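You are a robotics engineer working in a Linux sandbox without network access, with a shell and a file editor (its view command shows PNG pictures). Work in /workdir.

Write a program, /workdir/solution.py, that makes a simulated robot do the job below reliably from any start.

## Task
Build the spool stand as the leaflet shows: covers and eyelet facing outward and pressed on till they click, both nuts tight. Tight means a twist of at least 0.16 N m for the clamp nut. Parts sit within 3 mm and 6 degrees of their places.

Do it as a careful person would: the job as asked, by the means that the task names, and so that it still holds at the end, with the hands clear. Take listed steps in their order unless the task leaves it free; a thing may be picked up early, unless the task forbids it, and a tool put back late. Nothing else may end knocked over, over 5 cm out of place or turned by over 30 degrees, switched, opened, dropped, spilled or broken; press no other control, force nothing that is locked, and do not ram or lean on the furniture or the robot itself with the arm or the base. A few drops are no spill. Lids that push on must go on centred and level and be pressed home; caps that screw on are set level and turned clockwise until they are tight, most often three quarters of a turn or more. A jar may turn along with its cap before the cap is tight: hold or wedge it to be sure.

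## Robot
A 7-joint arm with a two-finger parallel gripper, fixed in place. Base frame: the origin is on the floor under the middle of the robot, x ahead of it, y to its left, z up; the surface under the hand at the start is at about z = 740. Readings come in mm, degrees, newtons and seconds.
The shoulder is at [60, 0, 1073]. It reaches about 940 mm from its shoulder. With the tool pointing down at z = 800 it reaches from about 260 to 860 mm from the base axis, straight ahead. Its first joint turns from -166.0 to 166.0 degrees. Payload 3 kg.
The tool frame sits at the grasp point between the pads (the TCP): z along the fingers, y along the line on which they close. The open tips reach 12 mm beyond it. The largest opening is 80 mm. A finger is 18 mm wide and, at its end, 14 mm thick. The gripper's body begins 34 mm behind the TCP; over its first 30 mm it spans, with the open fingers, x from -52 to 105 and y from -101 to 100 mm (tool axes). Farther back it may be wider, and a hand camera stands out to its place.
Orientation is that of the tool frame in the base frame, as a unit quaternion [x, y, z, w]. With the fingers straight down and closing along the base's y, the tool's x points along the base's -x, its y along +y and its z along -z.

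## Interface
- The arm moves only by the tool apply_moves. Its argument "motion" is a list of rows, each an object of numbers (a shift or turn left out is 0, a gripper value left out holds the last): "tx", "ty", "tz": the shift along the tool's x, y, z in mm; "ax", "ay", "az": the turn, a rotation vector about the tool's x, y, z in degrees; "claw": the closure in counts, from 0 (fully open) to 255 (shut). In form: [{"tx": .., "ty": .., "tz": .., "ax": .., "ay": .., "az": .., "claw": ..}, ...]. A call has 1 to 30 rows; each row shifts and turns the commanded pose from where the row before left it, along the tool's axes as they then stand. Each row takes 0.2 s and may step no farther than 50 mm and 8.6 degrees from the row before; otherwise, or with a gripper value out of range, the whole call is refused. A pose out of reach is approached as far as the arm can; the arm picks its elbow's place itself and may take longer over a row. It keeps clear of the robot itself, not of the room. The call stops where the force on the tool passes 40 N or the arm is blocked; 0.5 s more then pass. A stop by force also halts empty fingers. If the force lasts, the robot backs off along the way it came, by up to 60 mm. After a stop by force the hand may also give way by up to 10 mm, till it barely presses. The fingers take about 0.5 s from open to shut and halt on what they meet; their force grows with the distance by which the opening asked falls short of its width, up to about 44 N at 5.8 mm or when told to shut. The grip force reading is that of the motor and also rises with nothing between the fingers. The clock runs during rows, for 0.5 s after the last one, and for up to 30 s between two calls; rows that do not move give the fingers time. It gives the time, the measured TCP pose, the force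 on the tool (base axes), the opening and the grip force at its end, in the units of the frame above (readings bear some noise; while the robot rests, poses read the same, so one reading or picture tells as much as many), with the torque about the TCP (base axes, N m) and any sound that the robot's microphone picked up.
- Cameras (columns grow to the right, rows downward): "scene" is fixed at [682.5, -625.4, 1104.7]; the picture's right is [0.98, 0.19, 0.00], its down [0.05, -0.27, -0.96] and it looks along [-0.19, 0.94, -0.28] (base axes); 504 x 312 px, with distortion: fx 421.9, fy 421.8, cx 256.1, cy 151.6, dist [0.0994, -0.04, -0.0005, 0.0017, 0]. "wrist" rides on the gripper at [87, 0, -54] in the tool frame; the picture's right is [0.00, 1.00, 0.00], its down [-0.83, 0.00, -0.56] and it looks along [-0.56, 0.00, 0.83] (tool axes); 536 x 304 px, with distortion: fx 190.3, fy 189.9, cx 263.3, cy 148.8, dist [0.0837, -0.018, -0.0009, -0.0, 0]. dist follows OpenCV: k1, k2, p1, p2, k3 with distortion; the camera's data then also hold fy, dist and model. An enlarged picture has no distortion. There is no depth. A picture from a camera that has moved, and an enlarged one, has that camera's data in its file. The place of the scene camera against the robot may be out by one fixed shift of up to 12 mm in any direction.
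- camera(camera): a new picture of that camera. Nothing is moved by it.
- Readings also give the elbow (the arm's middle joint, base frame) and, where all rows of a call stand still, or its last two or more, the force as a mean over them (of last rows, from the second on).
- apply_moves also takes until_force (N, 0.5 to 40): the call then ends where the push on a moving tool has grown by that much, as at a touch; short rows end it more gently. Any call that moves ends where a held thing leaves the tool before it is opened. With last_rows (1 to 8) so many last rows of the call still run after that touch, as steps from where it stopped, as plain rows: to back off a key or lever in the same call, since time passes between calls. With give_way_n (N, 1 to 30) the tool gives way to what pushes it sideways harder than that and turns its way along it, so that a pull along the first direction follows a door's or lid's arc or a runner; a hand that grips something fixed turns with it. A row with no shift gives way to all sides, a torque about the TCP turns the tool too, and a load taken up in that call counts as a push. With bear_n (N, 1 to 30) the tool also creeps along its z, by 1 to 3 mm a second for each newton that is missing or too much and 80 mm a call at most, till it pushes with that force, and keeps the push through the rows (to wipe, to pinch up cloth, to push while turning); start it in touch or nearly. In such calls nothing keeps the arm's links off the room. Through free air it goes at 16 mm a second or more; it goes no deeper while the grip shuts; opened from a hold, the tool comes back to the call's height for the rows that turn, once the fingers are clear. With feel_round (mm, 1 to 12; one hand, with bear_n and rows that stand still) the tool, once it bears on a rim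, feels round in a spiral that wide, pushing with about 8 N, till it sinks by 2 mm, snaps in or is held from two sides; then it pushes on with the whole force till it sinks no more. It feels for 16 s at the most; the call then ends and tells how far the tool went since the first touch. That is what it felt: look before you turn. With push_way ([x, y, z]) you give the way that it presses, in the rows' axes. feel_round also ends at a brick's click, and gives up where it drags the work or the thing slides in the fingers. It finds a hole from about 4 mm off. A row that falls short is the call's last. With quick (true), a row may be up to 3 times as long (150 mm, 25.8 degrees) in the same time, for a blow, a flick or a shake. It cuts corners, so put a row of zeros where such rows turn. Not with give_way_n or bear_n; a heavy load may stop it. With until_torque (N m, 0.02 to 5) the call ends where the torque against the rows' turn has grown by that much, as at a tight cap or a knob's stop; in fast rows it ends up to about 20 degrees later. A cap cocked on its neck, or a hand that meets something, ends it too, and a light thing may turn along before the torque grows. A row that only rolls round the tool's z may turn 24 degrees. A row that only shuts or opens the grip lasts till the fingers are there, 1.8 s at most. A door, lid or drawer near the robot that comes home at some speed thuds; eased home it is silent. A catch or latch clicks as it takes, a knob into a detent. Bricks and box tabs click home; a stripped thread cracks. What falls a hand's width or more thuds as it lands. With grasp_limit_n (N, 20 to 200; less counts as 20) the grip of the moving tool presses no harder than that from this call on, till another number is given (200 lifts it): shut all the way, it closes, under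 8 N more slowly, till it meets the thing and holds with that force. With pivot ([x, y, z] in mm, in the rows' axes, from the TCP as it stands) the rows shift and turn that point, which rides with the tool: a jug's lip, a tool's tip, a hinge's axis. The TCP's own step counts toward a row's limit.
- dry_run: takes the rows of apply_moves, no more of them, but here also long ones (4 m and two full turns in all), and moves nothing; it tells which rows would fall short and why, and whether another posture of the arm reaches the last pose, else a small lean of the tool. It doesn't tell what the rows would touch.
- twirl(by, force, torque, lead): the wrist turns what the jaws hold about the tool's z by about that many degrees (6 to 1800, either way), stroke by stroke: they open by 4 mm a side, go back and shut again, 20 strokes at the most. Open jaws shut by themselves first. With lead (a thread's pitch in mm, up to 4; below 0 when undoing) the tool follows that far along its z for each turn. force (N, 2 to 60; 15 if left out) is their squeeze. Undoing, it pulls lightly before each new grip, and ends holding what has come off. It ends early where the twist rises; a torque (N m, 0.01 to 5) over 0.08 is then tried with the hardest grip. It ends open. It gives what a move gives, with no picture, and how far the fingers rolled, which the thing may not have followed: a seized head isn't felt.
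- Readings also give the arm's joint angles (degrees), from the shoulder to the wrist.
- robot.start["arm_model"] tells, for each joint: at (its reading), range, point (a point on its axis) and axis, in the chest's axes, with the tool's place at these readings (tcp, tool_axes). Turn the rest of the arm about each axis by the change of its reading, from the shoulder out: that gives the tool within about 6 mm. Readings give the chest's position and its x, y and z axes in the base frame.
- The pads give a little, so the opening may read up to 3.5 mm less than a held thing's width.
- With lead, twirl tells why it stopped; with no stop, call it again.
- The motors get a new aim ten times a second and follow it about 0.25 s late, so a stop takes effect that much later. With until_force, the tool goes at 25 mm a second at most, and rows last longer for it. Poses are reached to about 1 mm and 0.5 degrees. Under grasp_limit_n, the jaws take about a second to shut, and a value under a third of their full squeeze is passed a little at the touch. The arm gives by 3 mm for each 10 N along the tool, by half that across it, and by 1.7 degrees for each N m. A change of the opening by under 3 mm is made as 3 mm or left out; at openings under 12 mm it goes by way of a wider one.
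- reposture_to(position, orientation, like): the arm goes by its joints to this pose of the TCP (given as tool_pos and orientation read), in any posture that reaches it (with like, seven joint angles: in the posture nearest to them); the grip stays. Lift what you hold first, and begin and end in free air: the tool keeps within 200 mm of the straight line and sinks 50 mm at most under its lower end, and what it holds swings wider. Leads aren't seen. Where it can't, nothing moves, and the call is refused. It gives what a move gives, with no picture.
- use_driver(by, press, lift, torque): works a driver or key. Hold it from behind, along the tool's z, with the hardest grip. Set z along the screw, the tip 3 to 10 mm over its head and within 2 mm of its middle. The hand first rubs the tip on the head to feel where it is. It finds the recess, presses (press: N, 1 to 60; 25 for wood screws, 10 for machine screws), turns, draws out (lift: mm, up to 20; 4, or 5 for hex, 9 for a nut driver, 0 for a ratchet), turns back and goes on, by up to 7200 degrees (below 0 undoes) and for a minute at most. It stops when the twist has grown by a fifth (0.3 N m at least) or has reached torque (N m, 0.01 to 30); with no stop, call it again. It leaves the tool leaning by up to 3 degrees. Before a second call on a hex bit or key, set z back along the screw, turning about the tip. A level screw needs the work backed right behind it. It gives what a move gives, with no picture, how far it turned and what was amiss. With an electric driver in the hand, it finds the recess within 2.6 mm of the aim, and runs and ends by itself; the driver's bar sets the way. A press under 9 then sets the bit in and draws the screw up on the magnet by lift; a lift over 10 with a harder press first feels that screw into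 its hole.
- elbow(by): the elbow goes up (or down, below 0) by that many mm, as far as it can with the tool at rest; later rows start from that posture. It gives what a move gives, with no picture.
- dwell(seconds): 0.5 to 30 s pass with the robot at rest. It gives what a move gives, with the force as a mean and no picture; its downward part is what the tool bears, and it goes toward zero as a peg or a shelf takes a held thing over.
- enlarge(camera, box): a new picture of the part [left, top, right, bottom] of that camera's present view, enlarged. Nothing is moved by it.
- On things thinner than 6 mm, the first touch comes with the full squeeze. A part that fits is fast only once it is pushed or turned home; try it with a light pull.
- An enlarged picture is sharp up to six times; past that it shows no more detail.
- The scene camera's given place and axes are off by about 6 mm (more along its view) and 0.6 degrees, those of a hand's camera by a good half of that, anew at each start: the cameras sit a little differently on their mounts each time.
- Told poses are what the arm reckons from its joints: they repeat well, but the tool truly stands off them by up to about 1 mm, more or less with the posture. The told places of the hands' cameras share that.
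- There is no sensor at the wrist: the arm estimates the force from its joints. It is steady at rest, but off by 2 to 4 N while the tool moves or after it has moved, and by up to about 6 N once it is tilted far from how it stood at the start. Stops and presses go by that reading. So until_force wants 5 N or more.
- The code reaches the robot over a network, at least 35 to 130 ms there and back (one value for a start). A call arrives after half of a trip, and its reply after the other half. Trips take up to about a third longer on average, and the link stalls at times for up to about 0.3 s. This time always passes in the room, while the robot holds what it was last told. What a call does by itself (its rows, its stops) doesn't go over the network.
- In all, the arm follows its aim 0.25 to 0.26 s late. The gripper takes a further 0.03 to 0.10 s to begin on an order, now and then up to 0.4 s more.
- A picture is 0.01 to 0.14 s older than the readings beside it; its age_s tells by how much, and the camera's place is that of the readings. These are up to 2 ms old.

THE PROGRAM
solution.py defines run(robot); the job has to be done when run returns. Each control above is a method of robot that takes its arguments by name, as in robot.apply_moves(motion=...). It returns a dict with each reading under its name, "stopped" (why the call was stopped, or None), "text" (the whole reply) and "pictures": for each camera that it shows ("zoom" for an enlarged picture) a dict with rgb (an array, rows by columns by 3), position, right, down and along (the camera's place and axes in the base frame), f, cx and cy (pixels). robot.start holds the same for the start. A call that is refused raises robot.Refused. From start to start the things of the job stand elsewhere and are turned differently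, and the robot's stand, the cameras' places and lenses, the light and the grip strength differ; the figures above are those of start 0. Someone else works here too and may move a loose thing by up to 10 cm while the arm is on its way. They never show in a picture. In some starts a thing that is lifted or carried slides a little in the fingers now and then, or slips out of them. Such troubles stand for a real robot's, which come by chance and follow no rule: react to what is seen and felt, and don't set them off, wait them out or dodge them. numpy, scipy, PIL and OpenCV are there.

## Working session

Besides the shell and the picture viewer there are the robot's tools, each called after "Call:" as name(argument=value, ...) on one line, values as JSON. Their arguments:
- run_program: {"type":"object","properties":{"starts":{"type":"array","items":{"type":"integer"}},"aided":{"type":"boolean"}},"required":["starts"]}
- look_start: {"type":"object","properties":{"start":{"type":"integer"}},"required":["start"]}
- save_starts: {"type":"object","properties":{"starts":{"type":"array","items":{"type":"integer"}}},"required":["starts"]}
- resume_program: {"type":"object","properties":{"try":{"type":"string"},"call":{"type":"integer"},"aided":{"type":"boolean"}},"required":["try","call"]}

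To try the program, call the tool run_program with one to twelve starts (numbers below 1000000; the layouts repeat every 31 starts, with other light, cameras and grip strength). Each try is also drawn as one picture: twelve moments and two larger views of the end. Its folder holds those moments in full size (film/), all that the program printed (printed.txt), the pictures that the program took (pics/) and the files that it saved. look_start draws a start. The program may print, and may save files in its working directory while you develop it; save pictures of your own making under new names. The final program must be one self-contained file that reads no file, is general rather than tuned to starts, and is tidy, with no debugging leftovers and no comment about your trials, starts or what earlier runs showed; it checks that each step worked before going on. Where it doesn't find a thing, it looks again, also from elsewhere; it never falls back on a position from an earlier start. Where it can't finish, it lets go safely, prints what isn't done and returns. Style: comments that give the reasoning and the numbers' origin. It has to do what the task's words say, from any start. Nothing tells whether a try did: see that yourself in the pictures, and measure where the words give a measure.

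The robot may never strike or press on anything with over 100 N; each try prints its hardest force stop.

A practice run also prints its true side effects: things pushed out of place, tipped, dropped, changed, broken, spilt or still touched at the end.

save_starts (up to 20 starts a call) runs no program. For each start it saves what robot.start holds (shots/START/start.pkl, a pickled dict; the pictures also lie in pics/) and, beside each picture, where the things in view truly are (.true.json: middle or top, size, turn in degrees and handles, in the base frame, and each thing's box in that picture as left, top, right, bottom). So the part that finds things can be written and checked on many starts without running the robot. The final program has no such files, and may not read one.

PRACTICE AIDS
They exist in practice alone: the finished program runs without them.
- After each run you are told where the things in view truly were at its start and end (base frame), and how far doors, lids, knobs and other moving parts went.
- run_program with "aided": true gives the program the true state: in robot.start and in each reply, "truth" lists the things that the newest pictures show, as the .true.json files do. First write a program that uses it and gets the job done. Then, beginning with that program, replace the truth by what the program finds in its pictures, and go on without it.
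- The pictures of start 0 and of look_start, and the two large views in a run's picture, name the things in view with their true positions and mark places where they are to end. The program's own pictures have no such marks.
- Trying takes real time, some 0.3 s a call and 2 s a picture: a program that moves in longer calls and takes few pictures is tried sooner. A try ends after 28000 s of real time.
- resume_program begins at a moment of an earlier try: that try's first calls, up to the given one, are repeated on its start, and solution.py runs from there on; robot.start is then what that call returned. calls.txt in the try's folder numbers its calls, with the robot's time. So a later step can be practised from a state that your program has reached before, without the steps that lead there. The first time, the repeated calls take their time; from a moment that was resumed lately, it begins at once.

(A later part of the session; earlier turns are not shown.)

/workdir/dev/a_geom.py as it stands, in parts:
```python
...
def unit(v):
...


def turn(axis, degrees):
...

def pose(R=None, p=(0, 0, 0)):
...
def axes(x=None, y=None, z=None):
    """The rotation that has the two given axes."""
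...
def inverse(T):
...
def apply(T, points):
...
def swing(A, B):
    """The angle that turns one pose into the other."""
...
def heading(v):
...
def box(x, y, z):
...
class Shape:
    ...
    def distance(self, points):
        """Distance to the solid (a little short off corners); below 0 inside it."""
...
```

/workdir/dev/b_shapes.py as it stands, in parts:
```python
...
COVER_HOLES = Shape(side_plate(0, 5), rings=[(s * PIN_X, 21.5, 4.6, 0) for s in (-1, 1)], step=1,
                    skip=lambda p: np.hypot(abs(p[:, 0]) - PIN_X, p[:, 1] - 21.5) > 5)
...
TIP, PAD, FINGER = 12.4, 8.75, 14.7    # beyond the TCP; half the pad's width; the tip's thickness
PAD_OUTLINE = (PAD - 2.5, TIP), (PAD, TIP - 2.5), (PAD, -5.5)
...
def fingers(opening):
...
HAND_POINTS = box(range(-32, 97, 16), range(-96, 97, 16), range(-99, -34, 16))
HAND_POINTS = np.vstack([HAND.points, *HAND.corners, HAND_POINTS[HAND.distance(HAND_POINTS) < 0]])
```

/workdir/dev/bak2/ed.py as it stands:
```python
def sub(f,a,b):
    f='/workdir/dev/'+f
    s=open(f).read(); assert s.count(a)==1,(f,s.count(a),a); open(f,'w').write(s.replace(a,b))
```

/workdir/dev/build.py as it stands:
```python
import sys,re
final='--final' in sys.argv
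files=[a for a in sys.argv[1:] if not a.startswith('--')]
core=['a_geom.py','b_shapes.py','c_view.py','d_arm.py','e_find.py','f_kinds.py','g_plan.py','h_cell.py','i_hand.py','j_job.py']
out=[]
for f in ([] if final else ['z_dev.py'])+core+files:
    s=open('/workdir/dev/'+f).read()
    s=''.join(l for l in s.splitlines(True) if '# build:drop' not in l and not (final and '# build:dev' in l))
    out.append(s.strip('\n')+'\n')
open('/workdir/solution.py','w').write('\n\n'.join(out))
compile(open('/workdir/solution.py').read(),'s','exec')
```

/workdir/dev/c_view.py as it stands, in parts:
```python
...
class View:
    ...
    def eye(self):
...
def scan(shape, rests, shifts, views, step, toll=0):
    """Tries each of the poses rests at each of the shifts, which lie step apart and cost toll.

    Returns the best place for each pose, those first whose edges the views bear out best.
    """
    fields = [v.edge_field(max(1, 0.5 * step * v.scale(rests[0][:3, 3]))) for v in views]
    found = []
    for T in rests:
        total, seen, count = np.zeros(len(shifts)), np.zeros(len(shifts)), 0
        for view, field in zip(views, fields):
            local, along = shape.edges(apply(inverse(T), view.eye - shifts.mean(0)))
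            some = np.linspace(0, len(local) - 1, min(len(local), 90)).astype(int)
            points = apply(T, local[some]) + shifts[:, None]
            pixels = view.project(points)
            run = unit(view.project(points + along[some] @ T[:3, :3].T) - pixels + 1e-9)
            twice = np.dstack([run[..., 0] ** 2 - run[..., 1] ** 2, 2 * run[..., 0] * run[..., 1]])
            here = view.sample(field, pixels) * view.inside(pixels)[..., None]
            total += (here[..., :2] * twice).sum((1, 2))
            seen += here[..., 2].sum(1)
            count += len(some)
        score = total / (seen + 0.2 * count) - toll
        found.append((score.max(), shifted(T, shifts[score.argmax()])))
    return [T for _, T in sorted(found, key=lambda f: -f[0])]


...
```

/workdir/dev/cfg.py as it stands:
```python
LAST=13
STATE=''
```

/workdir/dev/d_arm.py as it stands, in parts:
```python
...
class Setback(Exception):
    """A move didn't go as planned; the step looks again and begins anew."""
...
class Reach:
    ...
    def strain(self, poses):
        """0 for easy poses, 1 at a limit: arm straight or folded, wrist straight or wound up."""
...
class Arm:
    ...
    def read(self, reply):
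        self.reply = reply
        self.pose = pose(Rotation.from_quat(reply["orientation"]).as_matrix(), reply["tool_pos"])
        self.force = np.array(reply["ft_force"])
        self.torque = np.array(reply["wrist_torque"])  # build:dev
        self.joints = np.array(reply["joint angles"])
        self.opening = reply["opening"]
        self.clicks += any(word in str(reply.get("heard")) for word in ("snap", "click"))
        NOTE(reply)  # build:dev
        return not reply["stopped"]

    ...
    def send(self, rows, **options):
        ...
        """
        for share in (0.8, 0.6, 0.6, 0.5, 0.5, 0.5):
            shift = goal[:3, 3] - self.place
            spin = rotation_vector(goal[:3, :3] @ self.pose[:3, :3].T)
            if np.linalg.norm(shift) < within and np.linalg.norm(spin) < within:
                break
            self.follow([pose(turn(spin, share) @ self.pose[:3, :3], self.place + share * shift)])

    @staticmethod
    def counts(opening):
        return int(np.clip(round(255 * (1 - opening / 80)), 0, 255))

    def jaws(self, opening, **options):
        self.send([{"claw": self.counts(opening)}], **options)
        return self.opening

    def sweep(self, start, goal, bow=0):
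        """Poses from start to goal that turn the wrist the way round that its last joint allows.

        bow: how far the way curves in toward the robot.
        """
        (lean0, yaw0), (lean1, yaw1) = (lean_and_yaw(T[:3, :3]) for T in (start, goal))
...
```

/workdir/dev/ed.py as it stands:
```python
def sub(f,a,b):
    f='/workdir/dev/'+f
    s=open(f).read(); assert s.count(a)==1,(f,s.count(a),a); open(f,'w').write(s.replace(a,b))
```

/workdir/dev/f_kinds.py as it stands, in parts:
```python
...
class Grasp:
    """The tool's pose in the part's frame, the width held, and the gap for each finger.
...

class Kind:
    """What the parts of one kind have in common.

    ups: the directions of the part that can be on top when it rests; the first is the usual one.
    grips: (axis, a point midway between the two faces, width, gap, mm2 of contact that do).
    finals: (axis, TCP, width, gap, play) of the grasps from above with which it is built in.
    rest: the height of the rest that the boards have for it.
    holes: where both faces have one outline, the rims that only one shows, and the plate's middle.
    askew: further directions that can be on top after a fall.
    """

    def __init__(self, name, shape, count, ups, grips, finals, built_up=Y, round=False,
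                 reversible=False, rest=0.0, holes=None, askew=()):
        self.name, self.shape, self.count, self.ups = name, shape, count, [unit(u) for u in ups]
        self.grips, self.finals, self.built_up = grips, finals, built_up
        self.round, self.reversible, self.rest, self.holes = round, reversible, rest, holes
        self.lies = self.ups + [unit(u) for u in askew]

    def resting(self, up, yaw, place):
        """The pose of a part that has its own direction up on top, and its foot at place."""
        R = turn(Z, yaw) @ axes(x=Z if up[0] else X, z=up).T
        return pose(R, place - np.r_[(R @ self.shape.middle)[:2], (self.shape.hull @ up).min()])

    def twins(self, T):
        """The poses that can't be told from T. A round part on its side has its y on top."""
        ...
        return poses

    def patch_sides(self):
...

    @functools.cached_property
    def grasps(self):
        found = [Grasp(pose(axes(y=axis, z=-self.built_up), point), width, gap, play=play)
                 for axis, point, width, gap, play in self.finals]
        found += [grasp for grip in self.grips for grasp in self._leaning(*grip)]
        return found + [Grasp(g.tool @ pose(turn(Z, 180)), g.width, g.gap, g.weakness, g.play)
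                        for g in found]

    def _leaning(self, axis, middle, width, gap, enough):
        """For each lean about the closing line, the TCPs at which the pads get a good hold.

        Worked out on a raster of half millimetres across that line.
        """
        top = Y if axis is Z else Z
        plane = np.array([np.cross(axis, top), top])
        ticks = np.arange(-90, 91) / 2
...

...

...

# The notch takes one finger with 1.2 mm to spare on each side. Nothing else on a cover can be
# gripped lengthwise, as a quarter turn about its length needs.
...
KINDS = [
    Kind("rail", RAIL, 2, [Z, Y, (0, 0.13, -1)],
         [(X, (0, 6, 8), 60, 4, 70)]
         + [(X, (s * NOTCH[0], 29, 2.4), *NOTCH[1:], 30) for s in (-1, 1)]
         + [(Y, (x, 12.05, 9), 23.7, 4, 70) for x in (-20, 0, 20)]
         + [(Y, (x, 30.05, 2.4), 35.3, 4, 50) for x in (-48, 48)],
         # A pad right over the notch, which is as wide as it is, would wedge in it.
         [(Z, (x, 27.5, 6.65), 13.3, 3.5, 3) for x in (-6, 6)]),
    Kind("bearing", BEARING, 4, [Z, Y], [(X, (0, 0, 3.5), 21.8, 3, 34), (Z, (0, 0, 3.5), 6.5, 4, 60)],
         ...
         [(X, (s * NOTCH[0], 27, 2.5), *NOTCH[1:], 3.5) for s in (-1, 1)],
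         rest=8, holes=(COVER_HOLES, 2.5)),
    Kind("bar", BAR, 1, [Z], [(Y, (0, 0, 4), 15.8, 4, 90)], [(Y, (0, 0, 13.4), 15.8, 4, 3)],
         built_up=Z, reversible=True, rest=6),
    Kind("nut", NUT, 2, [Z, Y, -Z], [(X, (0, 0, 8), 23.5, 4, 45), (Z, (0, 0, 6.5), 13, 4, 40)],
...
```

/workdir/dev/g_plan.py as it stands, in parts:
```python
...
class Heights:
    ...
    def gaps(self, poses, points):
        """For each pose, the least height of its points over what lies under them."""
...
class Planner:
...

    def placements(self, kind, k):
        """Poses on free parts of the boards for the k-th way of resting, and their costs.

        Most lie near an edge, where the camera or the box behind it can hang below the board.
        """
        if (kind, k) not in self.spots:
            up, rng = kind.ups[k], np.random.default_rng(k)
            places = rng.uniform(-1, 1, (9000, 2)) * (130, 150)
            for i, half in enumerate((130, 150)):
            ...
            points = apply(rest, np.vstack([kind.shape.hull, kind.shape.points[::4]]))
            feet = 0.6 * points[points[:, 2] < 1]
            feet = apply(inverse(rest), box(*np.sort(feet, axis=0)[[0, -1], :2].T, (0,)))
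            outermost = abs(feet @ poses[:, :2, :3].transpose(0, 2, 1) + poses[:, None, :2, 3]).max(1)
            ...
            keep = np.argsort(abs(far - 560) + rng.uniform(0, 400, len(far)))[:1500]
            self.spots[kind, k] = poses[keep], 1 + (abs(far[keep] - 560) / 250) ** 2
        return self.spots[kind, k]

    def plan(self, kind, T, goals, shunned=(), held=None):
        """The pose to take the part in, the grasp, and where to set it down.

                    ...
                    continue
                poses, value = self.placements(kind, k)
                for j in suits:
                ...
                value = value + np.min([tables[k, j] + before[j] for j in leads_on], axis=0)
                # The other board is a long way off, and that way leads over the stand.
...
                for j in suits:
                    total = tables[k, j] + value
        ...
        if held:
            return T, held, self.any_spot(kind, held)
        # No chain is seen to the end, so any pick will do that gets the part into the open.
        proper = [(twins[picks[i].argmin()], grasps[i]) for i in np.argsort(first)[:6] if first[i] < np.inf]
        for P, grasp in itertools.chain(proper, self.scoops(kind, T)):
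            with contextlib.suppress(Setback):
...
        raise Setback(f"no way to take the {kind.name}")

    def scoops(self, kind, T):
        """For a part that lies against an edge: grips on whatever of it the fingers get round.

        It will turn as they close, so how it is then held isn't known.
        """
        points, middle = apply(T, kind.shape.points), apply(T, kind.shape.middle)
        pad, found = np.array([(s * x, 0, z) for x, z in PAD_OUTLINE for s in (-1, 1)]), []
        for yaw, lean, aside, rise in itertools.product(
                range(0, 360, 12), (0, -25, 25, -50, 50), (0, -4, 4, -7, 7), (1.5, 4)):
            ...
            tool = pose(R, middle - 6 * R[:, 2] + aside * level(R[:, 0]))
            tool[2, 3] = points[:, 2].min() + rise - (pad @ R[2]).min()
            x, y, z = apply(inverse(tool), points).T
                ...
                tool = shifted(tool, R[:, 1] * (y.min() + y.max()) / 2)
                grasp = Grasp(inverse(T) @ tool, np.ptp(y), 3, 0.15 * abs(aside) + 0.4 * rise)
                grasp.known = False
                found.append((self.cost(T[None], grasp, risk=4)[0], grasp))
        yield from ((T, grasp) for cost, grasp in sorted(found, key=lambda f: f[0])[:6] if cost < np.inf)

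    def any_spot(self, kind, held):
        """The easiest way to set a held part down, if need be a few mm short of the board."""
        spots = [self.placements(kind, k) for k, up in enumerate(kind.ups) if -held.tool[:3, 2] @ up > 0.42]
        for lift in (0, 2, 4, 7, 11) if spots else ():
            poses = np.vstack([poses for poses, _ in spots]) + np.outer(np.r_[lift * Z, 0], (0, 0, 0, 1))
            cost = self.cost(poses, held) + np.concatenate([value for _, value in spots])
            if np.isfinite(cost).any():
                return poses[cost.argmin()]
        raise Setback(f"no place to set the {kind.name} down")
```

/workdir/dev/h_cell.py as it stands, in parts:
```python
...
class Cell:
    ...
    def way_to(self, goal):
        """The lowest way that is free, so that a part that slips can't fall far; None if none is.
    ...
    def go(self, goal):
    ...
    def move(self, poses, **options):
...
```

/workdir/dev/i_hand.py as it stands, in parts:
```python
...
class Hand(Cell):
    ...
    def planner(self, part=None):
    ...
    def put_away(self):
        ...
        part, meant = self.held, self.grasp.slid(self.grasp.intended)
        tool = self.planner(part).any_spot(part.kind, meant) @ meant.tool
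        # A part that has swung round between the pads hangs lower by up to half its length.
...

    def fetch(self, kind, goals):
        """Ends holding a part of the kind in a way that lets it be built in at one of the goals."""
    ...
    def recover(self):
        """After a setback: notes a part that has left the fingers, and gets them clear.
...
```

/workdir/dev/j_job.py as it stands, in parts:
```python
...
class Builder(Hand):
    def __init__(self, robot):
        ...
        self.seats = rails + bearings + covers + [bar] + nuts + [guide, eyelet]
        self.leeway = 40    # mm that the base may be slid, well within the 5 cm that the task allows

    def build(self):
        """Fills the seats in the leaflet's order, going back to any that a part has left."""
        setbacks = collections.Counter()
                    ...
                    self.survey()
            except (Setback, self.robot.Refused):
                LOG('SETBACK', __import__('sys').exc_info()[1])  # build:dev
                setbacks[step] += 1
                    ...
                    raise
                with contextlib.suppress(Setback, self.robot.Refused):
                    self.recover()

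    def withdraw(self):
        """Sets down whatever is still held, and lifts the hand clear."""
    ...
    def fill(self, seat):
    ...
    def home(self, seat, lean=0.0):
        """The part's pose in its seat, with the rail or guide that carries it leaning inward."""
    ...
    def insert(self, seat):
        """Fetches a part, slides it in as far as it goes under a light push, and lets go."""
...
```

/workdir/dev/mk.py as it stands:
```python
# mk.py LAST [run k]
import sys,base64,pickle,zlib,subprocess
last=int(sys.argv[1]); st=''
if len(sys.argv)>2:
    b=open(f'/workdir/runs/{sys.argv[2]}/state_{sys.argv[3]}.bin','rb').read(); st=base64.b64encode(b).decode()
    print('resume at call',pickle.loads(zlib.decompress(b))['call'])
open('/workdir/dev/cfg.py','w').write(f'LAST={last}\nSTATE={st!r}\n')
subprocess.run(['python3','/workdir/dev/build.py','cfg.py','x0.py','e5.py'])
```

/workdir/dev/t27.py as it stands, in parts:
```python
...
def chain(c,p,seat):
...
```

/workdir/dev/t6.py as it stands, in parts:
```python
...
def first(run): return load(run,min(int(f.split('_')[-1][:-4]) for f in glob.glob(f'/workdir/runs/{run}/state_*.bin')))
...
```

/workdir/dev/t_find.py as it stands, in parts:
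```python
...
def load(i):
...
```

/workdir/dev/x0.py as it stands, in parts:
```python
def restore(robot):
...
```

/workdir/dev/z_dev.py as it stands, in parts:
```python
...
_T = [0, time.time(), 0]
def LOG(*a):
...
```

View /tmp/m.png

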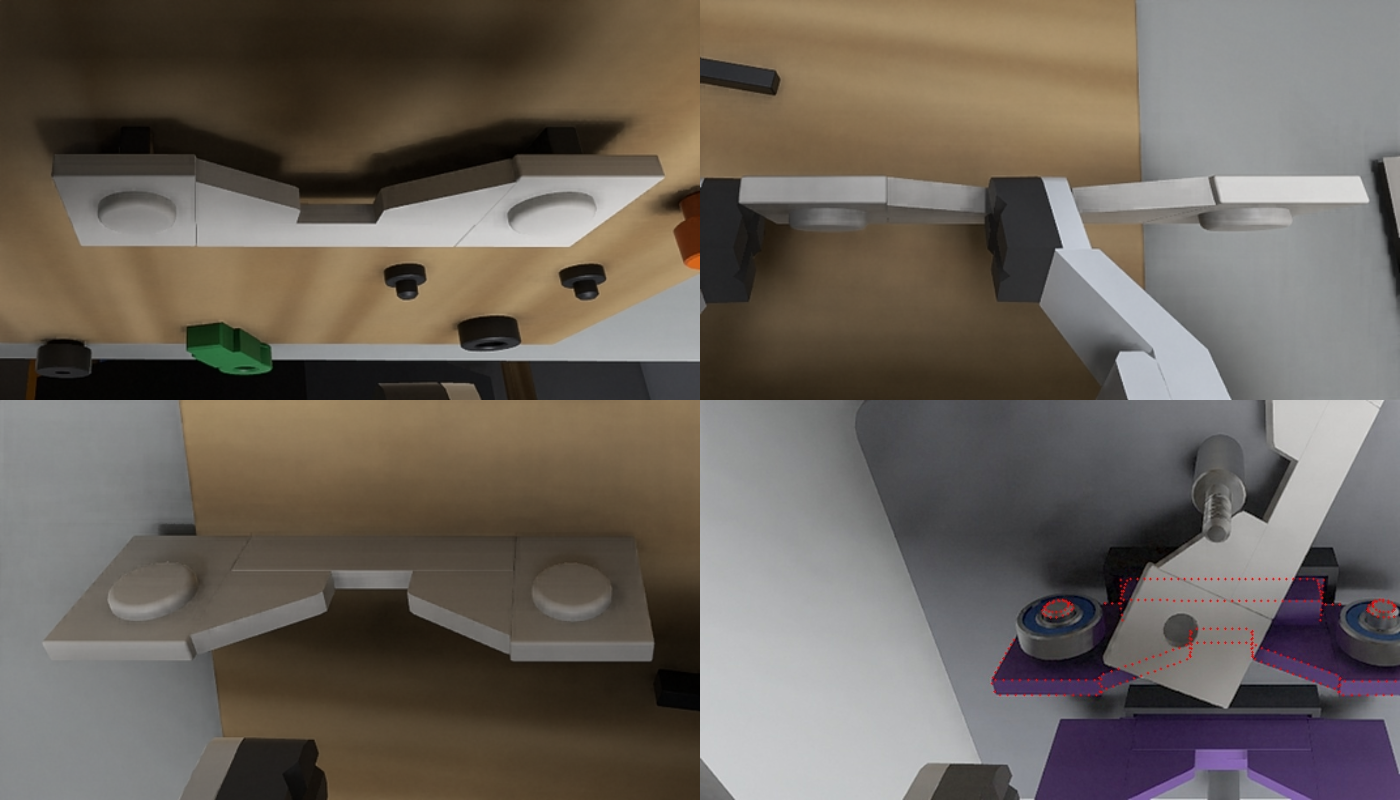

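```bash
cd /workdir/dev; cat t_state.py; cat t_lib.py | head -30; ls ../runs/041_start101/state_*; grep -h "seed cover" ../runs/041_start101/log.txt | awk '$7>0.5' | tail -5; tail -n 1 ../runs/041_start101/truth.txt | cut -c1-700
```

```text
import sys,pickle,zlib,types,glob,time
import numpy as np
sys.path.insert(0,'/workdir/dev')
import z_dev
from j_job import *
import d_arm,e_find,h_cell,i_hand,j_job
np.set_printoptions(suppress=True,linewidth=200,precision=2)
class R:
    class Refused(Exception): pass
def load(run,call=None):
    if call is None: call=max(int(f.split('_')[-1][:-4]) for f in glob.glob(f'/workdir/runs/{run}/state_*.bin'))
    S=pickle.loads(zlib.decompress(open(f'/workdir/runs/{run}/state_{call}.bin','rb').read()))
    r=R(); r.start=S['start']; c=Builder(r); KIND={k.name:k for k in KINDS}
    for n in 'mount grey boards base leaflet camera lens frame'.split(): setattr(c,n,S[n])
    c.fixed=Heights(S['fixed'].astype(np.float32)); c.rests=Heights(S['rests'].astype(np.float32))
    for n,T,seat in S['parts']:
        c.parts.append(Part(KIND[n],T)); c.parts[-1].seat=seat
    for s,(i,done) in zip(c.seats,S['seats']): s.part,s.done=None if i is None else c.parts[i],done
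    return c
def drawmap(c,out='/workdir/pics/a.png',extra=None):
    h=np.maximum(c.heights().z,c.rests.z)
    im=cv2.applyColorMap(np.clip((h-740)*4,0,255).astype(np.uint8),cv2.COLORMAP_TURBO)
    im=im[100:620,350:900][::-1,::-1]
    cv2.imwrite(out,cv2.resize(im,None,fx=1.6,fy=1.6,interpolation=cv2.INTER_NEAREST))
import pickle,json,sys,time,glob
from PIL import Image
from h_cell import *
from rect import H,V,save,g
KN={k.name:k for k in KINDS}
def pic(run,n):
    f=glob.glob(f'/workdir/runs/{run}/pics/{n:03d}_*.png')[0]
    d=json.load(open(f[:-3]+'json')); d['rgb']=np.array(Image.open(f).convert('RGB')); return d
def overlay(v,L,sc=1,gam=.7,screens=()):
    im=cv2.resize(g(v.rgb,gam),None,fx=sc,fy=sc,interpolation=cv2.INTER_CUBIC)
    for S,T in L:
        for p in v.visible_edges(S,T,screens)[1]: cv2.circle(im,tuple(np.round((p+.5)*sc-.5).astype(int)),1,(255,0,0) if S is not EYELET else (0,255,255),-1)
    return im
def kept(run,tag=None,kind=None):
    out=[]
    with open(f'/workdir/runs/{run}/keep.pkl','rb') as f:
        while True:
            try: d=pickle.load(f)
            except EOFError: break
            if tag in (None,d['tag']) and kind in (None,d.get('kind')):
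                d['pic']['rgb']=cv2.imdecode(d['pic']['rgb'],1); v=View(d['pic'],d['mount'])
                if 'tool' in d: v.add_screen(fingers(round(d['opening'])),d['tool'],1.2)
                d['view']=v; d['run']=run; out.append(d)
    return out
../runs/041_start101/state_1004.bin
../runs/041_start101/state_1032.bin
../runs/041_start101/state_1065.bin
../runs/041_start101/state_1093.bin
../runs/041_start101/state_157.bin
../runs/041_start101/state_209.bin
../runs/041_start101/state_279.bin
../runs/041_start101/state_358.bin
../runs/041_start101/state_470.bin
../runs/041_start101/state_549.bin
../runs/041_start101/state_629.bin
../runs/041_start101/state_64.bin
../runs/041_start101/state_713.bin
../runs/041_start101/state_889.bin
../runs/041_start101/state_897.bin
../runs/041_start101/state_935.bin
../runs/041_start101/state_970.bin
1432 #1003 seed cover [488 308] 0.8 ([486.9 305.9 756.8] [0.01 0.29 0.96])
1455 #1030 seed cover [501 312] 0.66 ([486.3 305 758.2] [-0.01 0.36 0.93])
1492 #1064 seed cover [488 308] 0.82 ([486.8 306 756.9] [0.01 0.28 0.96])
1516 #1091 seed cover [501 313] 0.71 ([486.7 304.6 757.9] [0 0.35 0.94])
1555 #1127 seed cover [488 308] 0.83 ([486.7 305.9 756.9] [0.01 0.29 0.96])
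1130 [('base', 474, 293, 767, 127, 0), ('rail', 493, 267, 772, 36, 92), ('bearing', 421, 294, 781, -147, 92), ('bearing', 460, 242, 781, -139, 92), ('rail', 456, 318, 772, -143, 92), ('bearing', 489, 344, 781, 127, 92), ('bearing', 527, 292, 781, -144, 92), ('bar', 584, 31, 758, -43, 0), ('guide', 199, 442, 753, 178, 0), ('cover', 450, 325, 778, -143, 92), ('nut', 245, 476, 754, 175, 0), ('cover', 485, 304, 758, 38, 21), ('nut', 722, 23, 754, -120, 0), ('eyelet', 219, 375, 756, 5, 0), ('board', 661, 113, 748, -43, 0), ('leaflet', 713, 550, 873, -51, 0)]
```

```bash
cd /workdir/dev; cat > /tmp/e.py <<'E'
from ed import sub
s=open('f_kinds.py').read()
a=s.index("    @functools.cached_property\n    def grasps(self):"); b=s.index("# The notch takes one finger")
s=s[:a]+'''    @functools.cached_property
    def grasps(self):
        found = [Grasp(pose(axes(y=axis, z=-self.built_up), point), width, gap, play=play)
                 for axis, point, width, gap, play in self.finals]
        found += [grasp for grip in self.grips for grasp in Grip(self.shape, *grip).best(self.ups)]
        return found + [Grasp(g.tool @ pose(turn(Z, 180)), g.width, g.gap, g.weakness, g.play)
                        for g in found]

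    @functools.cached_property
    def all_holds(self):
        return [Grip(self.shape, *grip).every() for grip in self.grips + list(self.spares)]


'''+s[b:]
s=s.replace('''class Kind:
''','''class Grip:
    """Two opposite faces of a part, on a raster of half millimetres across the closing line.

    middle: a point midway between them. enough: the mm2 of contact that give a good hold.
    """

    PAD = np.array([(s * x, z) for x, z in PAD_OUTLINE for s in (-1, 1)])

    def __init__(self, shape, axis, middle, width, gap, enough):
        self.shape, self.axis, self.width, self.gap, self.enough = shape, axis, width, gap, enough
        top = Y if axis is Z else Z
        self.plane = np.array([np.cross(axis, top), top])
        self.cells = box(*[np.arange(-90, 91) / 2] * 2, (0,))[:, 1::-1]
        self.points = middle + self.cells @ self.plane

        def solid(at):
            return (shape.distance(self.points + at * axis) < 0).astype(np.float32)

        self.faces = [solid(s * (width / 2 - 0.35)) for s in (-1, 1)]
        self.blocked = np.max([solid(s * (width / 2 + d)) for s in (-1, 1)
                               for d in np.linspace(0.6, gap + FINGER, 6)], axis=0)

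    def leaning(self, angle):
        return axes(y=self.axis, z=turn(self.axis, angle) @ -self.plane[1])

    def hold(self, R):
        """For the TCP at each point, the share of a good hold; 0 where the fingers can't get in."""
        def overlap(raster, outline):
            kernel = np.zeros((141, 141), np.float32)
            corners = outline @ R[:, ::2].T @ self.plane.T
            cv2.fillConvexPoly(kernel, cv2.convexHull((corners * 2 + 70.5).astype(np.int32)), 1)
            return cv2.filter2D(raster.reshape(181, 181), -1, kernel,
                                borderType=cv2.BORDER_CONSTANT).ravel() / 4

        way_in = np.vstack([self.PAD + 1.1 * unit(self.PAD), [(-11, -32), (11, -32)]])
        free = overlap(self.blocked, way_in) < 0.1
        free &= self.points @ R[:, 2] - (self.shape.hull @ R[:, 2]).min() < 31
        return free * np.minimum(*(overlap(face, self.PAD) for face in self.faces)) / self.enough

    def weakness(self, hold):
        return 3 * np.maximum(0, 1 - hold) + 0.8 * (self.gap < 2) + 10 / self.enough

    def best(self, ups):
        """For each lean that suits one of these ways of resting, the grasps with the best hold."""
        for angle in range(0, 360, 3):
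            R = self.leaning(angle)
            suited = [up for up in ups if abs(up @ self.axis) < 0.2 and -R[:, 2] @ up > 0.44]
            # Only a grasp that serves for two ways of resting needs a finely chosen lean.
            if not suited or len(suited) == 1 and angle % 15:
                continue
            hold = self.hold(R)
            tips = np.array([self.points @ up + (self.PAD @ R[:, ::2].T @ up).min()
                             - (self.shape.hull @ up).min() for up in suited])
            astray = np.linalg.norm(self.cells + 6 * self.plane @ R[:, 2], axis=1)
            merit = np.minimum(hold, 1) + 0.015 * tips.sum(0) - 0.001 * astray ** 2
            chosen = {np.where(ok, merit, -99).argmax() for floor in (-2.5, 1.3, 3)
                      if (ok := (hold > 0.45) & (tips.min(0) > floor)).any()}
            for i in sorted(chosen):
                yield Grasp(pose(R, self.points[i]), self.width, self.gap, self.weakness(hold[i]))

    def every(self):
        """The width and gap, tool poses 10 degrees and 2 mm apart that get any hold, and their weakness."""
        tools, weakness = [], []
        for R in map(self.leaning, range(0, 360, 10)):
            hold = self.hold(R)
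            some = np.flatnonzero((hold > 0.3) & (self.cells % 2 == 0).all(1))
            tools += [pose(R @ flip, self.points[i]) for flip in (np.eye(3), turn(Z, 180)) for i in some]
            # Far from its middle, the part's weight turns it in the fingers.
            far = np.linalg.norm(self.points[some] + 6 * R[:, 2] - self.shape.middle, axis=1)
            weakness += 2 * list(self.weakness(hold[some]) + far / 25)
        return self.width, self.gap, np.array(tools), np.array(weakness)


class Kind:
''')
s=s.replace('''    grips: (axis, a point midway between the two faces, width, gap, mm2 of contact that do).
''','''    grips: the pairs of faces that it is held by, as Grip takes them.
''').replace('''    askew: further directions that can be on top after a fall.
''','''    askew, spares: further directions that can be on top after a fall, and further grips for then.
''').replace("holes=None, askew=()):","holes=None, askew=(), spares=()):").replace("        self.lies = self.ups + [unit(u) for u in askew]\n","        self.lies, self.spares = self.ups + [unit(u) for u in askew], spares\n")
s=s.replace('''         [(Z, (x, 27.5, 6.65), 13.3, 3.5, 3) for x in (-6, 6)]),''','''         [(Z, (x, 27.5, 6.65), 13.3, 3.5, 3) for x in (-6, 6)],
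         spares=[(Z, (0, 18, 6.65), 13.3, 3.5, 70)] + [(Z, (x, 30, 2.4), 4.8, 4, 70) for x in (-45, 45)]),''')
s=s.replace('''         rest=8, holes=(COVER_HOLES, 2.5)),''','''         rest=8, holes=(COVER_HOLES, 2.5),
         spares=[(Z, (x, 17, thick / 2), thick, 4, 70) for x in (-42, 42) for thick in (5, 7.5)]),''')
s=s.replace('''         built_up=Z, reversible=True, rest=6),''','''         built_up=Z, reversible=True, rest=6, spares=[(Z, (0, 0, 4), 8, 4, 90)]),''')
open('f_kinds.py','w').write(s)

sub('g_plan.py','''    def placements(self, kind, k):
        """Poses on free parts of the boards for the k-th way of resting, and their costs.

        Most lie near an edge, where the camera or the box behind it can hang below the board.
        """
        if (kind, k) not in self.spots:
            up, rng = kind.ups[k], np.random.default_rng(k)
''','''    def placements(self, kind, up):
        """Poses on free parts of the boards with the part's direction up on top, and their costs.

        Most lie near an edge, where the camera or the box behind it can hang below the board.
        """
        if (key := (kind, *up)) not in self.spots:
            rng = np.random.default_rng(len(self.spots))
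''')
sub('g_plan.py','''            feet = 0.6 * points[points[:, 2] < 1]
''','''            feet = 0.6 * points[points[:, 2] < (1 if np.max(kind.ups @ up) > 0.999 else np.inf)]
''')
sub('g_plan.py','''            self.spots[kind, k] = poses[keep], 1 + (abs(far[keep] - 560) / 250) ** 2
        return self.spots[kind, k]''','''            self.spots[key] = poses[keep], 1 + (abs(far[keep] - 560) / 250) ** 2
        return self.spots[key]''')
sub('g_plan.py',"poses, value = self.placements(kind, k)","poses, value = self.placements(kind, up)")
sub('g_plan.py','''            return T, held, self.any_spot(kind, held)
''','''            return T, held, self.any_spot(kind, held, T)
''')
sub('g_plan.py','''        for P, grasp in itertools.chain(proper, self.scoops(kind, T)):
            with contextlib.suppress(Setback):
                return P, grasp, self.any_spot(kind, grasp)
        raise Setback(f"no way to take the {kind.name}")
''','''        for P, grasp in itertools.chain(proper, self.rescues(kind, T, shunned)):
            with contextlib.suppress(Setback):
                return P, grasp, self.any_spot(kind, grasp, P)
        raise Setback(f"no way to take the {kind.name}")

    def rescues(self, kind, T, shunned):
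        """For a part that has fallen awkwardly: any grasps that there is room for, the best first.

        It may turn as the fingers close, so how it is then held isn't known.
        """
        found = list(self.scoops(kind, T))
        for P in kind.twins(T)[::3 if kind.round and abs(T[2, 2]) > 0.7 else 1]:
            for width, gap, tools, weakness in kind.all_holds:
                cost = weakness + self.cost(P @ tools, Grasp(np.eye(4), width, gap), risk=4)
                found += [(cost[i], Grasp(inverse(T) @ P @ tools[i], width, gap))
                          for i in np.argsort(cost)[:30]]
        found = [(cost + sum(3 * np.exp(-swing(g.tool, grasp.tool) / 30) for g in shunned), grasp)
                 for cost, grasp in found if cost < np.inf]
        LOG(' rescues', len(found), sorted(round(f[0], 1) for f in found)[:3])  # build:dev
        for _, grasp in sorted(found, key=lambda f: f[0])[:6]:
            grasp.known = False
            yield T, grasp
''')
sub('g_plan.py','''        """For a part that lies against an edge: grips on whatever of it the fingers get round.

        It will turn as they close, so how it is then held isn't known.
        """
''','''        """Grasps on whatever of a part the fingers get round, with their costs."""
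''')
sub('g_plan.py','''        pad, found = np.array([(s * x, 0, z) for x, z in PAD_OUTLINE for s in (-1, 1)]), []
''','')
sub('g_plan.py',"(pad @ R[2]).min()","(Grip.PAD @ R[2, ::2]).min()")
sub('g_plan.py','''                grasp = Grasp(inverse(T) @ tool, np.ptp(y), 3, 0.15 * abs(aside) + 0.4 * rise)
                grasp.known = False
                found.append((self.cost(T[None], grasp, risk=4)[0], grasp))
        yield from ((T, grasp) for cost, grasp in sorted(found, key=lambda f: f[0])[:6] if cost < np.inf)
''','''                grasp = Grasp(inverse(T) @ tool, np.ptp(y), 3, 4 + 0.15 * abs(aside) + 0.4 * rise)
                yield self.cost(T[None], grasp, risk=4)[0], grasp
''')
sub('g_plan.py','''    def any_spot(self, kind, held):
        """The easiest way to set a held part down, if need be a few mm short of the board."""
        spots = [self.placements(kind, k) for k, up in enumerate(kind.ups) if -held.tool[:3, 2] @ up > 0.42]
        for lift in (0, 2, 4, 7, 11) if spots else ():
            poses = np.vstack([poses for poses, _ in spots]) + np.outer(np.r_[lift * Z, 0], (0, 0, 0, 1))
            cost = self.cost(poses, held) + np.concatenate([value for _, value in spots])
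            if np.isfinite(cost).any():
                return poses[cost.argmin()]
''','''    def any_spot(self, kind, held, T):
        """The easiest way to set a held part down.

        If need be it ends a few mm short of the board, or as askew as it is at T.
        """
        suited = [up for up in kind.ups if -held.tool[:3, 2] @ up > 0.42]
        for ups, lift in itertools.product(filter(None, (suited, [T[2, :3]])), (0, 2, 4, 7, 11)):
            poses, value = map(np.concatenate, zip(*(self.placements(kind, up) for up in ups)))
            poses[:, 2, 3] += lift
            cost = self.cost(poses, held) + value + self.detour(poses, T)
            if np.isfinite(cost).any():
                return poses[cost.argmin()]
''')
sub('g_plan.py','''                # The other board is a long way off, and that way leads over the stand.
                value += np.maximum(np.linalg.norm(poses[:, :3, 3] - T[:3, 3], axis=1) - 220, 0) * 0.035
''','''                value += self.detour(poses, T)
''')
sub('g_plan.py','''    def plan(self, kind, T, goals''','''    @staticmethod
    def detour(poses, T):
        """What it costs to carry a part to the other board: that way is long, and leads over the stand."""
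        return 0.035 * np.maximum(np.linalg.norm(poses[:, :3, 3] - T[:3, 3], axis=1) - 220, 0)

    def plan(self, kind, T, goals''')
sub('i_hand.py',"any_spot(part.kind, meant)","any_spot(part.kind, meant, part.pose)")
sub('f_kinds.py',"self.ups = name, shape, count, [unit(u) for u in ups]","self.ups = name, shape, count, unit(ups)")
sub('f_kinds.py',"self.ups + [unit(u) for u in askew], spares","unit([*ups, *askew]), spares")
sub('f_kinds.py',"axes(x=Z if up[0] else X, z=up)","axes(x=Z if abs(up[0]) > 0.7 else X, z=up)")
# empty edge list
sub('c_view.py','''            some = np.linspace(0, len(local) - 1, min(len(local), 90)).astype(int)
''','''            if not len(local):
                continue
            some = np.linspace(0, len(local) - 1, min(len(local), 90)).astype(int)
''')
sub('c_view.py',"score = total / (seen + 0.2 * count) - toll","score = total / (seen + 0.2 * max(count, 1)) - toll")
E
python3 - <<'E'
import sys; sys.path.insert(0,'/workdir/dev/bak6'); sys.path.append('/workdir/dev')
import pickle,f_kinds; print(f_kinds.__file__)
pickle.dump({k.name:[(g.tool,g.width,g.weakness) for g in k.grasps] for k in f_kinds.KINDS},open('/tmp/oldg.pkl','wb'))
E
PYTHONPATH=. python3 /tmp/e.py; python3 - <<'E'
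import sys; sys.path.insert(0,'/workdir/dev')
import pickle,time,f_kinds,numpy as np
old=pickle.load(open('/tmp/oldg.pkl','rb'))
for k in f_kinds.KINDS:
    n=[(g.tool,g.width,g.weakness) for g in k.grasps]
    t=time.time(); h=k.all_holds
    print(k.name,len(n),len(old[k.name]),max(abs(a[0]-b[0]).max()+abs(a[2]-b[2]) for a,b in zip(n,old[k.name])),[len(x[2]) for x in h],round(time.time()-t,1))
E
```

```text
/workdir/dev/bak6/f_kinds.py
rail 352 352 0.0 [3430, 794, 794, 1136, 1170, 1136, 4464, 4454, 13294, 8312, 8320] 5.0
bearing 120 120 0.0 [7120, 19320] 0.7
cover 396 396 0.0 [860, 860, 7498, 7512, 10278, 6742, 10268, 6742] 3.4
bar 46 46 0.0 [10480, 12456] 0.7
nut 206 206 0.0 [7716, 12482] 0.7
guide 792 792 0.0 [7688, 5900, 7862, 30542] 1.5
eyelet 194 194 0.0 [6908, 9016] 0.7
```

```bash
cd /workdir/dev; sed -i 's/default_rng(len(self.spots))/default_rng(0)/' g_plan.py; cat > t28.py <<'E'
from t_state import *
import g_plan
g_plan.LOG=print
def mk(kind,mid,up,yaw):
    up=unit(up); R=axes(x=Z if abs(up[0])>.7 else X,z=up).T
    R=turn(Z,yaw-heading(R[:,0]))@R
    return pose(R,np.array(mid)-R@kind.shape.middle)
K={k.name:k for k in KINDS}
for run,call,seat,mid,up,yaw in (('043_start139',828,6,(529.4,372.4,765.7),(0.42,0.05,-0.9),-75),('041_start101',935,7,(486.7,305.9,756.9),(0.01,0.29,0.96),38),('041_start101',935,7,(486.4,305,758),(0.0,0.35,0.94),38)):
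    c=load(run,call); kind=K['cover']; T=mk(kind,mid,up,yaw)
    t=time.time()
    try:
        P,g,on=c.planner().plan(kind,T,c.home(c.seats[seat])[None])
        print(g.width,g.known,g.tool[:3,3],(P@g.tool)[:3,:].round(2),on[:3].round(2))
    except Setback as e: print(e)
    print(time.time()-t)
E
python3 t28.py
```

```text
 cost 13.0
35.3 True [-42.    17.65  -8.5 ] [[  0.26  -0.96  -0.05 519.19]
 [ -0.97  -0.26  -0.01 413.14]
 [ -0.     0.06  -1.   777.93]] [[  0.7    0.71  -0.   489.56]
 [  0.71  -0.7   -0.   503.97]
 [ -0.    -0.    -1.   755.5 ]]
14.06943941116333
 cost inf
 rescues 0 []
no way to take the cover
4.833226680755615
 cost inf
 rescues 1 [np.float64(8.4)]
48.4 False [-32.8  23.   14.5] [[  0.61  -0.79   0.1  459.78]
 [ -0.78  -0.62  -0.13 285.8 ]
 [  0.17   0.    -0.99 769.94]] [[ -0.63   0.78   0.   390.05]
 [ -0.78  -0.63   0.   481.66]
 [  0.     0.     1.   748.  ]]
1.2399559020996094
```

```bash
cd /workdir/dev; cat > /tmp/e.py <<'E'
from ed import sub
sub('f_kinds.py',"        R = turn(Z, yaw) @ axes(x=Z if abs(up[0]) > 0.7 else X, z=up).T\n","        R = turn(Z, yaw) @ axes(y=np.cross(up, Z if abs(up[0]) > 0.7 else X), z=up).T\n")
sub('t28.py',"R=axes(x=Z if abs(up[0])>.7 else X,z=up).T","R=axes(y=np.cross(up,X),z=up).T")
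E
PYTHONPATH=. python3 /tmp/e.py; python3 t28.py
```

```text
 cost inf
 rescues 32 [np.float64(3.5), np.float64(3.6), np.float64(3.7)]
35.3 False [-28.    17.65  -7.5 ] [[  0.24  -0.97  -0.03 522.21]
 [ -0.97  -0.24  -0.1  401.66]
 [  0.09   0.05  -0.99 764.06]] [[  0.81   0.58  -0.   498.65]
 [  0.58  -0.81  -0.   505.05]
 [ -0.     0.    -1.   755.5 ]]
6.08529806137085
 cost inf
 rescues 0 []
no way to take the cover
1.1296942234039307
 cost inf
 rescues 1 [np.float64(8.4)]
48.4 False [-32.8  23.   14.5] [[  0.61  -0.79   0.1  459.78]
 [ -0.78  -0.62  -0.13 285.8 ]
 [  0.17   0.    -0.99 769.94]] [[ -0.63   0.78   0.   390.05]
 [ -0.78  -0.63   0.   481.66]
 [  0.     0.     1.   748.  ]]
1.2037250995635986
```

```bash
cd /workdir/dev; cat > t29.py <<'E'
from t_state import *
def mk(kind,mid,up,yaw):
    up=unit(up); R=axes(y=np.cross(up,X),z=up).T
    R=turn(Z,yaw-heading(R[:,0]))@R
    return pose(R,np.array(mid)-R@kind.shape.middle)
K={k.name:k for k in KINDS}
c=load('041_start101',935); kind=K['cover']; T=mk(kind,(486.7,305.9,756.9),(0.01,0.29,0.96),38)
print((inverse(c.base)@T).round(2))
p=c.planner()
for width,gap,tools,weak in kind.all_holds[:4]:
    P=T@tools; ok=P[:,2,2]<-0.42; P=P[ok]; w=weak[ok]
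    hg=p.wide.gaps(P,HAND_POINTS); tg=p.near.gaps(P,fingers(round(width+2*gap)).points); st=p.reach.strain(P)
    m=np.minimum(hg-1,tg+0.3)
    for i in np.argsort(-m)[:4]: print(width,round(hg[i],1),round(tg[i],1),round(st[i],2),w[i].round(1),tools[ok][i][:3,3],P[i][:3,2])
E
python3 t29.py
```

```text
[[  0.03   0.96  -0.29 -13.17]
 [ -1.     0.03   0.   -17.43]
 [  0.01   0.29   0.96   7.82]
 [  0.     0.     0.     1.  ]]
48.4 -1.0 -1.3 0.4 4.4 [-32.8  25.   14.5] [-0.17  0.23 -0.96]
48.4 -1.0 -1.3 0.4 4.4 [-32.8  25.   14.5] [-0.17  0.23 -0.96]
48.4 -1.5 -0.3 0.4 3.8 [-32.8  23.   14.5] [-0.17  0.23 -0.96]
48.4 -1.5 -0.3 0.4 3.8 [-32.8  23.   14.5] [-0.17  0.23 -0.96]
48.4 -0.8 -4.0 0.16 4.4 [32.8 25.  14.5] [-0.17  0.23 -0.96]
48.4 -0.8 -4.0 0.16 4.4 [32.8 25.  14.5] [-0.17  0.23 -0.96]
48.4 0.3 -4.6 0.35 4.4 [32.8 23.  14.5] [ 0.15 -0.17 -0.97]
48.4 0.3 -4.6 1.36 4.4 [32.8 23.  14.5] [ 0.15 -0.17 -0.97]
35.3 -12.0 -41.3 0.96 3.3 [-30.    17.65  14.5 ] [ 0.11  0.43 -0.9 ]
35.3 -12.0 -41.3 0.96 3.3 [-30.    17.65  14.5 ] [ 0.11  0.43 -0.9 ]
35.3 -14.3 -41.6 1.26 3.5 [-30.    17.65  14.5 ] [-0.43  0.01 -0.9 ]
35.3 -14.3 -41.6 0.0 3.5 [-30.    17.65  14.5 ] [-0.43  0.01 -0.9 ]
35.3 -0.5 -3.4 1.29 4.2 [56.   17.65 14.5 ] [-0.3   0.12 -0.94]
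35.3 -0.5 -3.4 0.0 4.2 [56.   17.65 14.5 ] [-0.3   0.12 -0.94]
35.3 -0.5 -3.4 0.0 3.8 [54.   17.65 14.5 ] [-0.3   0.12 -0.94]
35.3 -0.5 -3.4 1.3 3.8 [54.   17.65 14.5 ] [-0.3   0.12 -0.94]
```

```bash
cd /workdir/dev; cat > /tmp/e.py <<'E'
from ed import sub
sub('j_job.py','''            except (Setback, self.robot.Refused):
                LOG('SETBACK', __import__('sys').exc_info()[1])  # build:dev''','''            except self.troubles:
                LOG('SETBACK', repr(__import__('sys').exc_info()[1]) if isinstance(__import__('sys').exc_info()[1], Setback) else 'BUG ' + __import__('traceback').format_exc()[-900:])  # build:dev''')
sub('j_job.py','''                with contextlib.suppress(Setback, self.robot.Refused):
                    self.recover()''','''                with contextlib.suppress(*self.troubles):
                    self.recover()''')
sub('j_job.py','''            with contextlib.suppress(Setback, self.robot.Refused):
                step()''','''            with contextlib.suppress(*self.troubles):
                step()''')
sub('j_job.py','''well within the 5 cm that the task allows
''','''well within the 5 cm that the task allows
        # A picture on which a fit breaks down is a setback like any other.
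        self.troubles = Setback, robot.Refused, cv2.error, ValueError, IndexError
''')
E
PYTHONPATH=. python3 /tmp/e.py
cat > e11.py <<'E'
def run(robot):
    import traceback
    robot,c=restore(robot)
    rng=np.random.default_rng(int(abs(robot.start['tool_pos'][0])*10))
    left={id(s):n for s,n in zip(c.seats,DROPS)}
    flag=[None]; fetch,go,fill=c.fetch,c.go,c.fill
    class Dropped(Exception): pass
    def fetch2(kind,goals):
        p=fetch(kind,goals); seat=next(s for s in c.seats if not s.done)
        flag[0]=seat if left.get(id(seat)) else None
        return p
    def go2(goal):
        seat,flag[0]=flag[0],None
        path=c.way_to(goal)
        if not seat or not path: return go(goal)
        left[id(seat)]-=1
        ok=[i for i,T in enumerate(path) if np.linalg.norm((apply(T@inverse(c.grasp.tool),c.held.shape.middle)-c.base[:3,3])[:2])<115] or [len(path)-1]
        c.move(path[:rng.choice(ok)+1])
        LOG('DROP',c.held.kind.name,apply(inverse(c.base),c.held.middle).round())
        c.arm.send([{'claw':c.arm.counts(c.grasp.opening)}]+[{'tz':0}]*3); c.arm.jaws(0)
        raise Dropped
    def fill2(seat):
        try: fill(seat)
        except Dropped: c.recover()
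    c.fetch,c.go,c.fill=fetch2,go2,fill2
    try:
        c.build()
        c.withdraw()
        LOG('DONE',round(time.time()-_T[1])); print('done')
    except Enough: print('enough')
    except Exception as e:
        LOG(traceback.format_exc()[-700:]); print('failed',repr(e),[s.done for s in c.seats].index(False))
E
python3 mk.py 8; echo "DROPS=[1,1,0,0,0,0,2,3]" >> cfg.py; python3 build.py cfg.py x0.py e11.py
```

```text
(no output)
```

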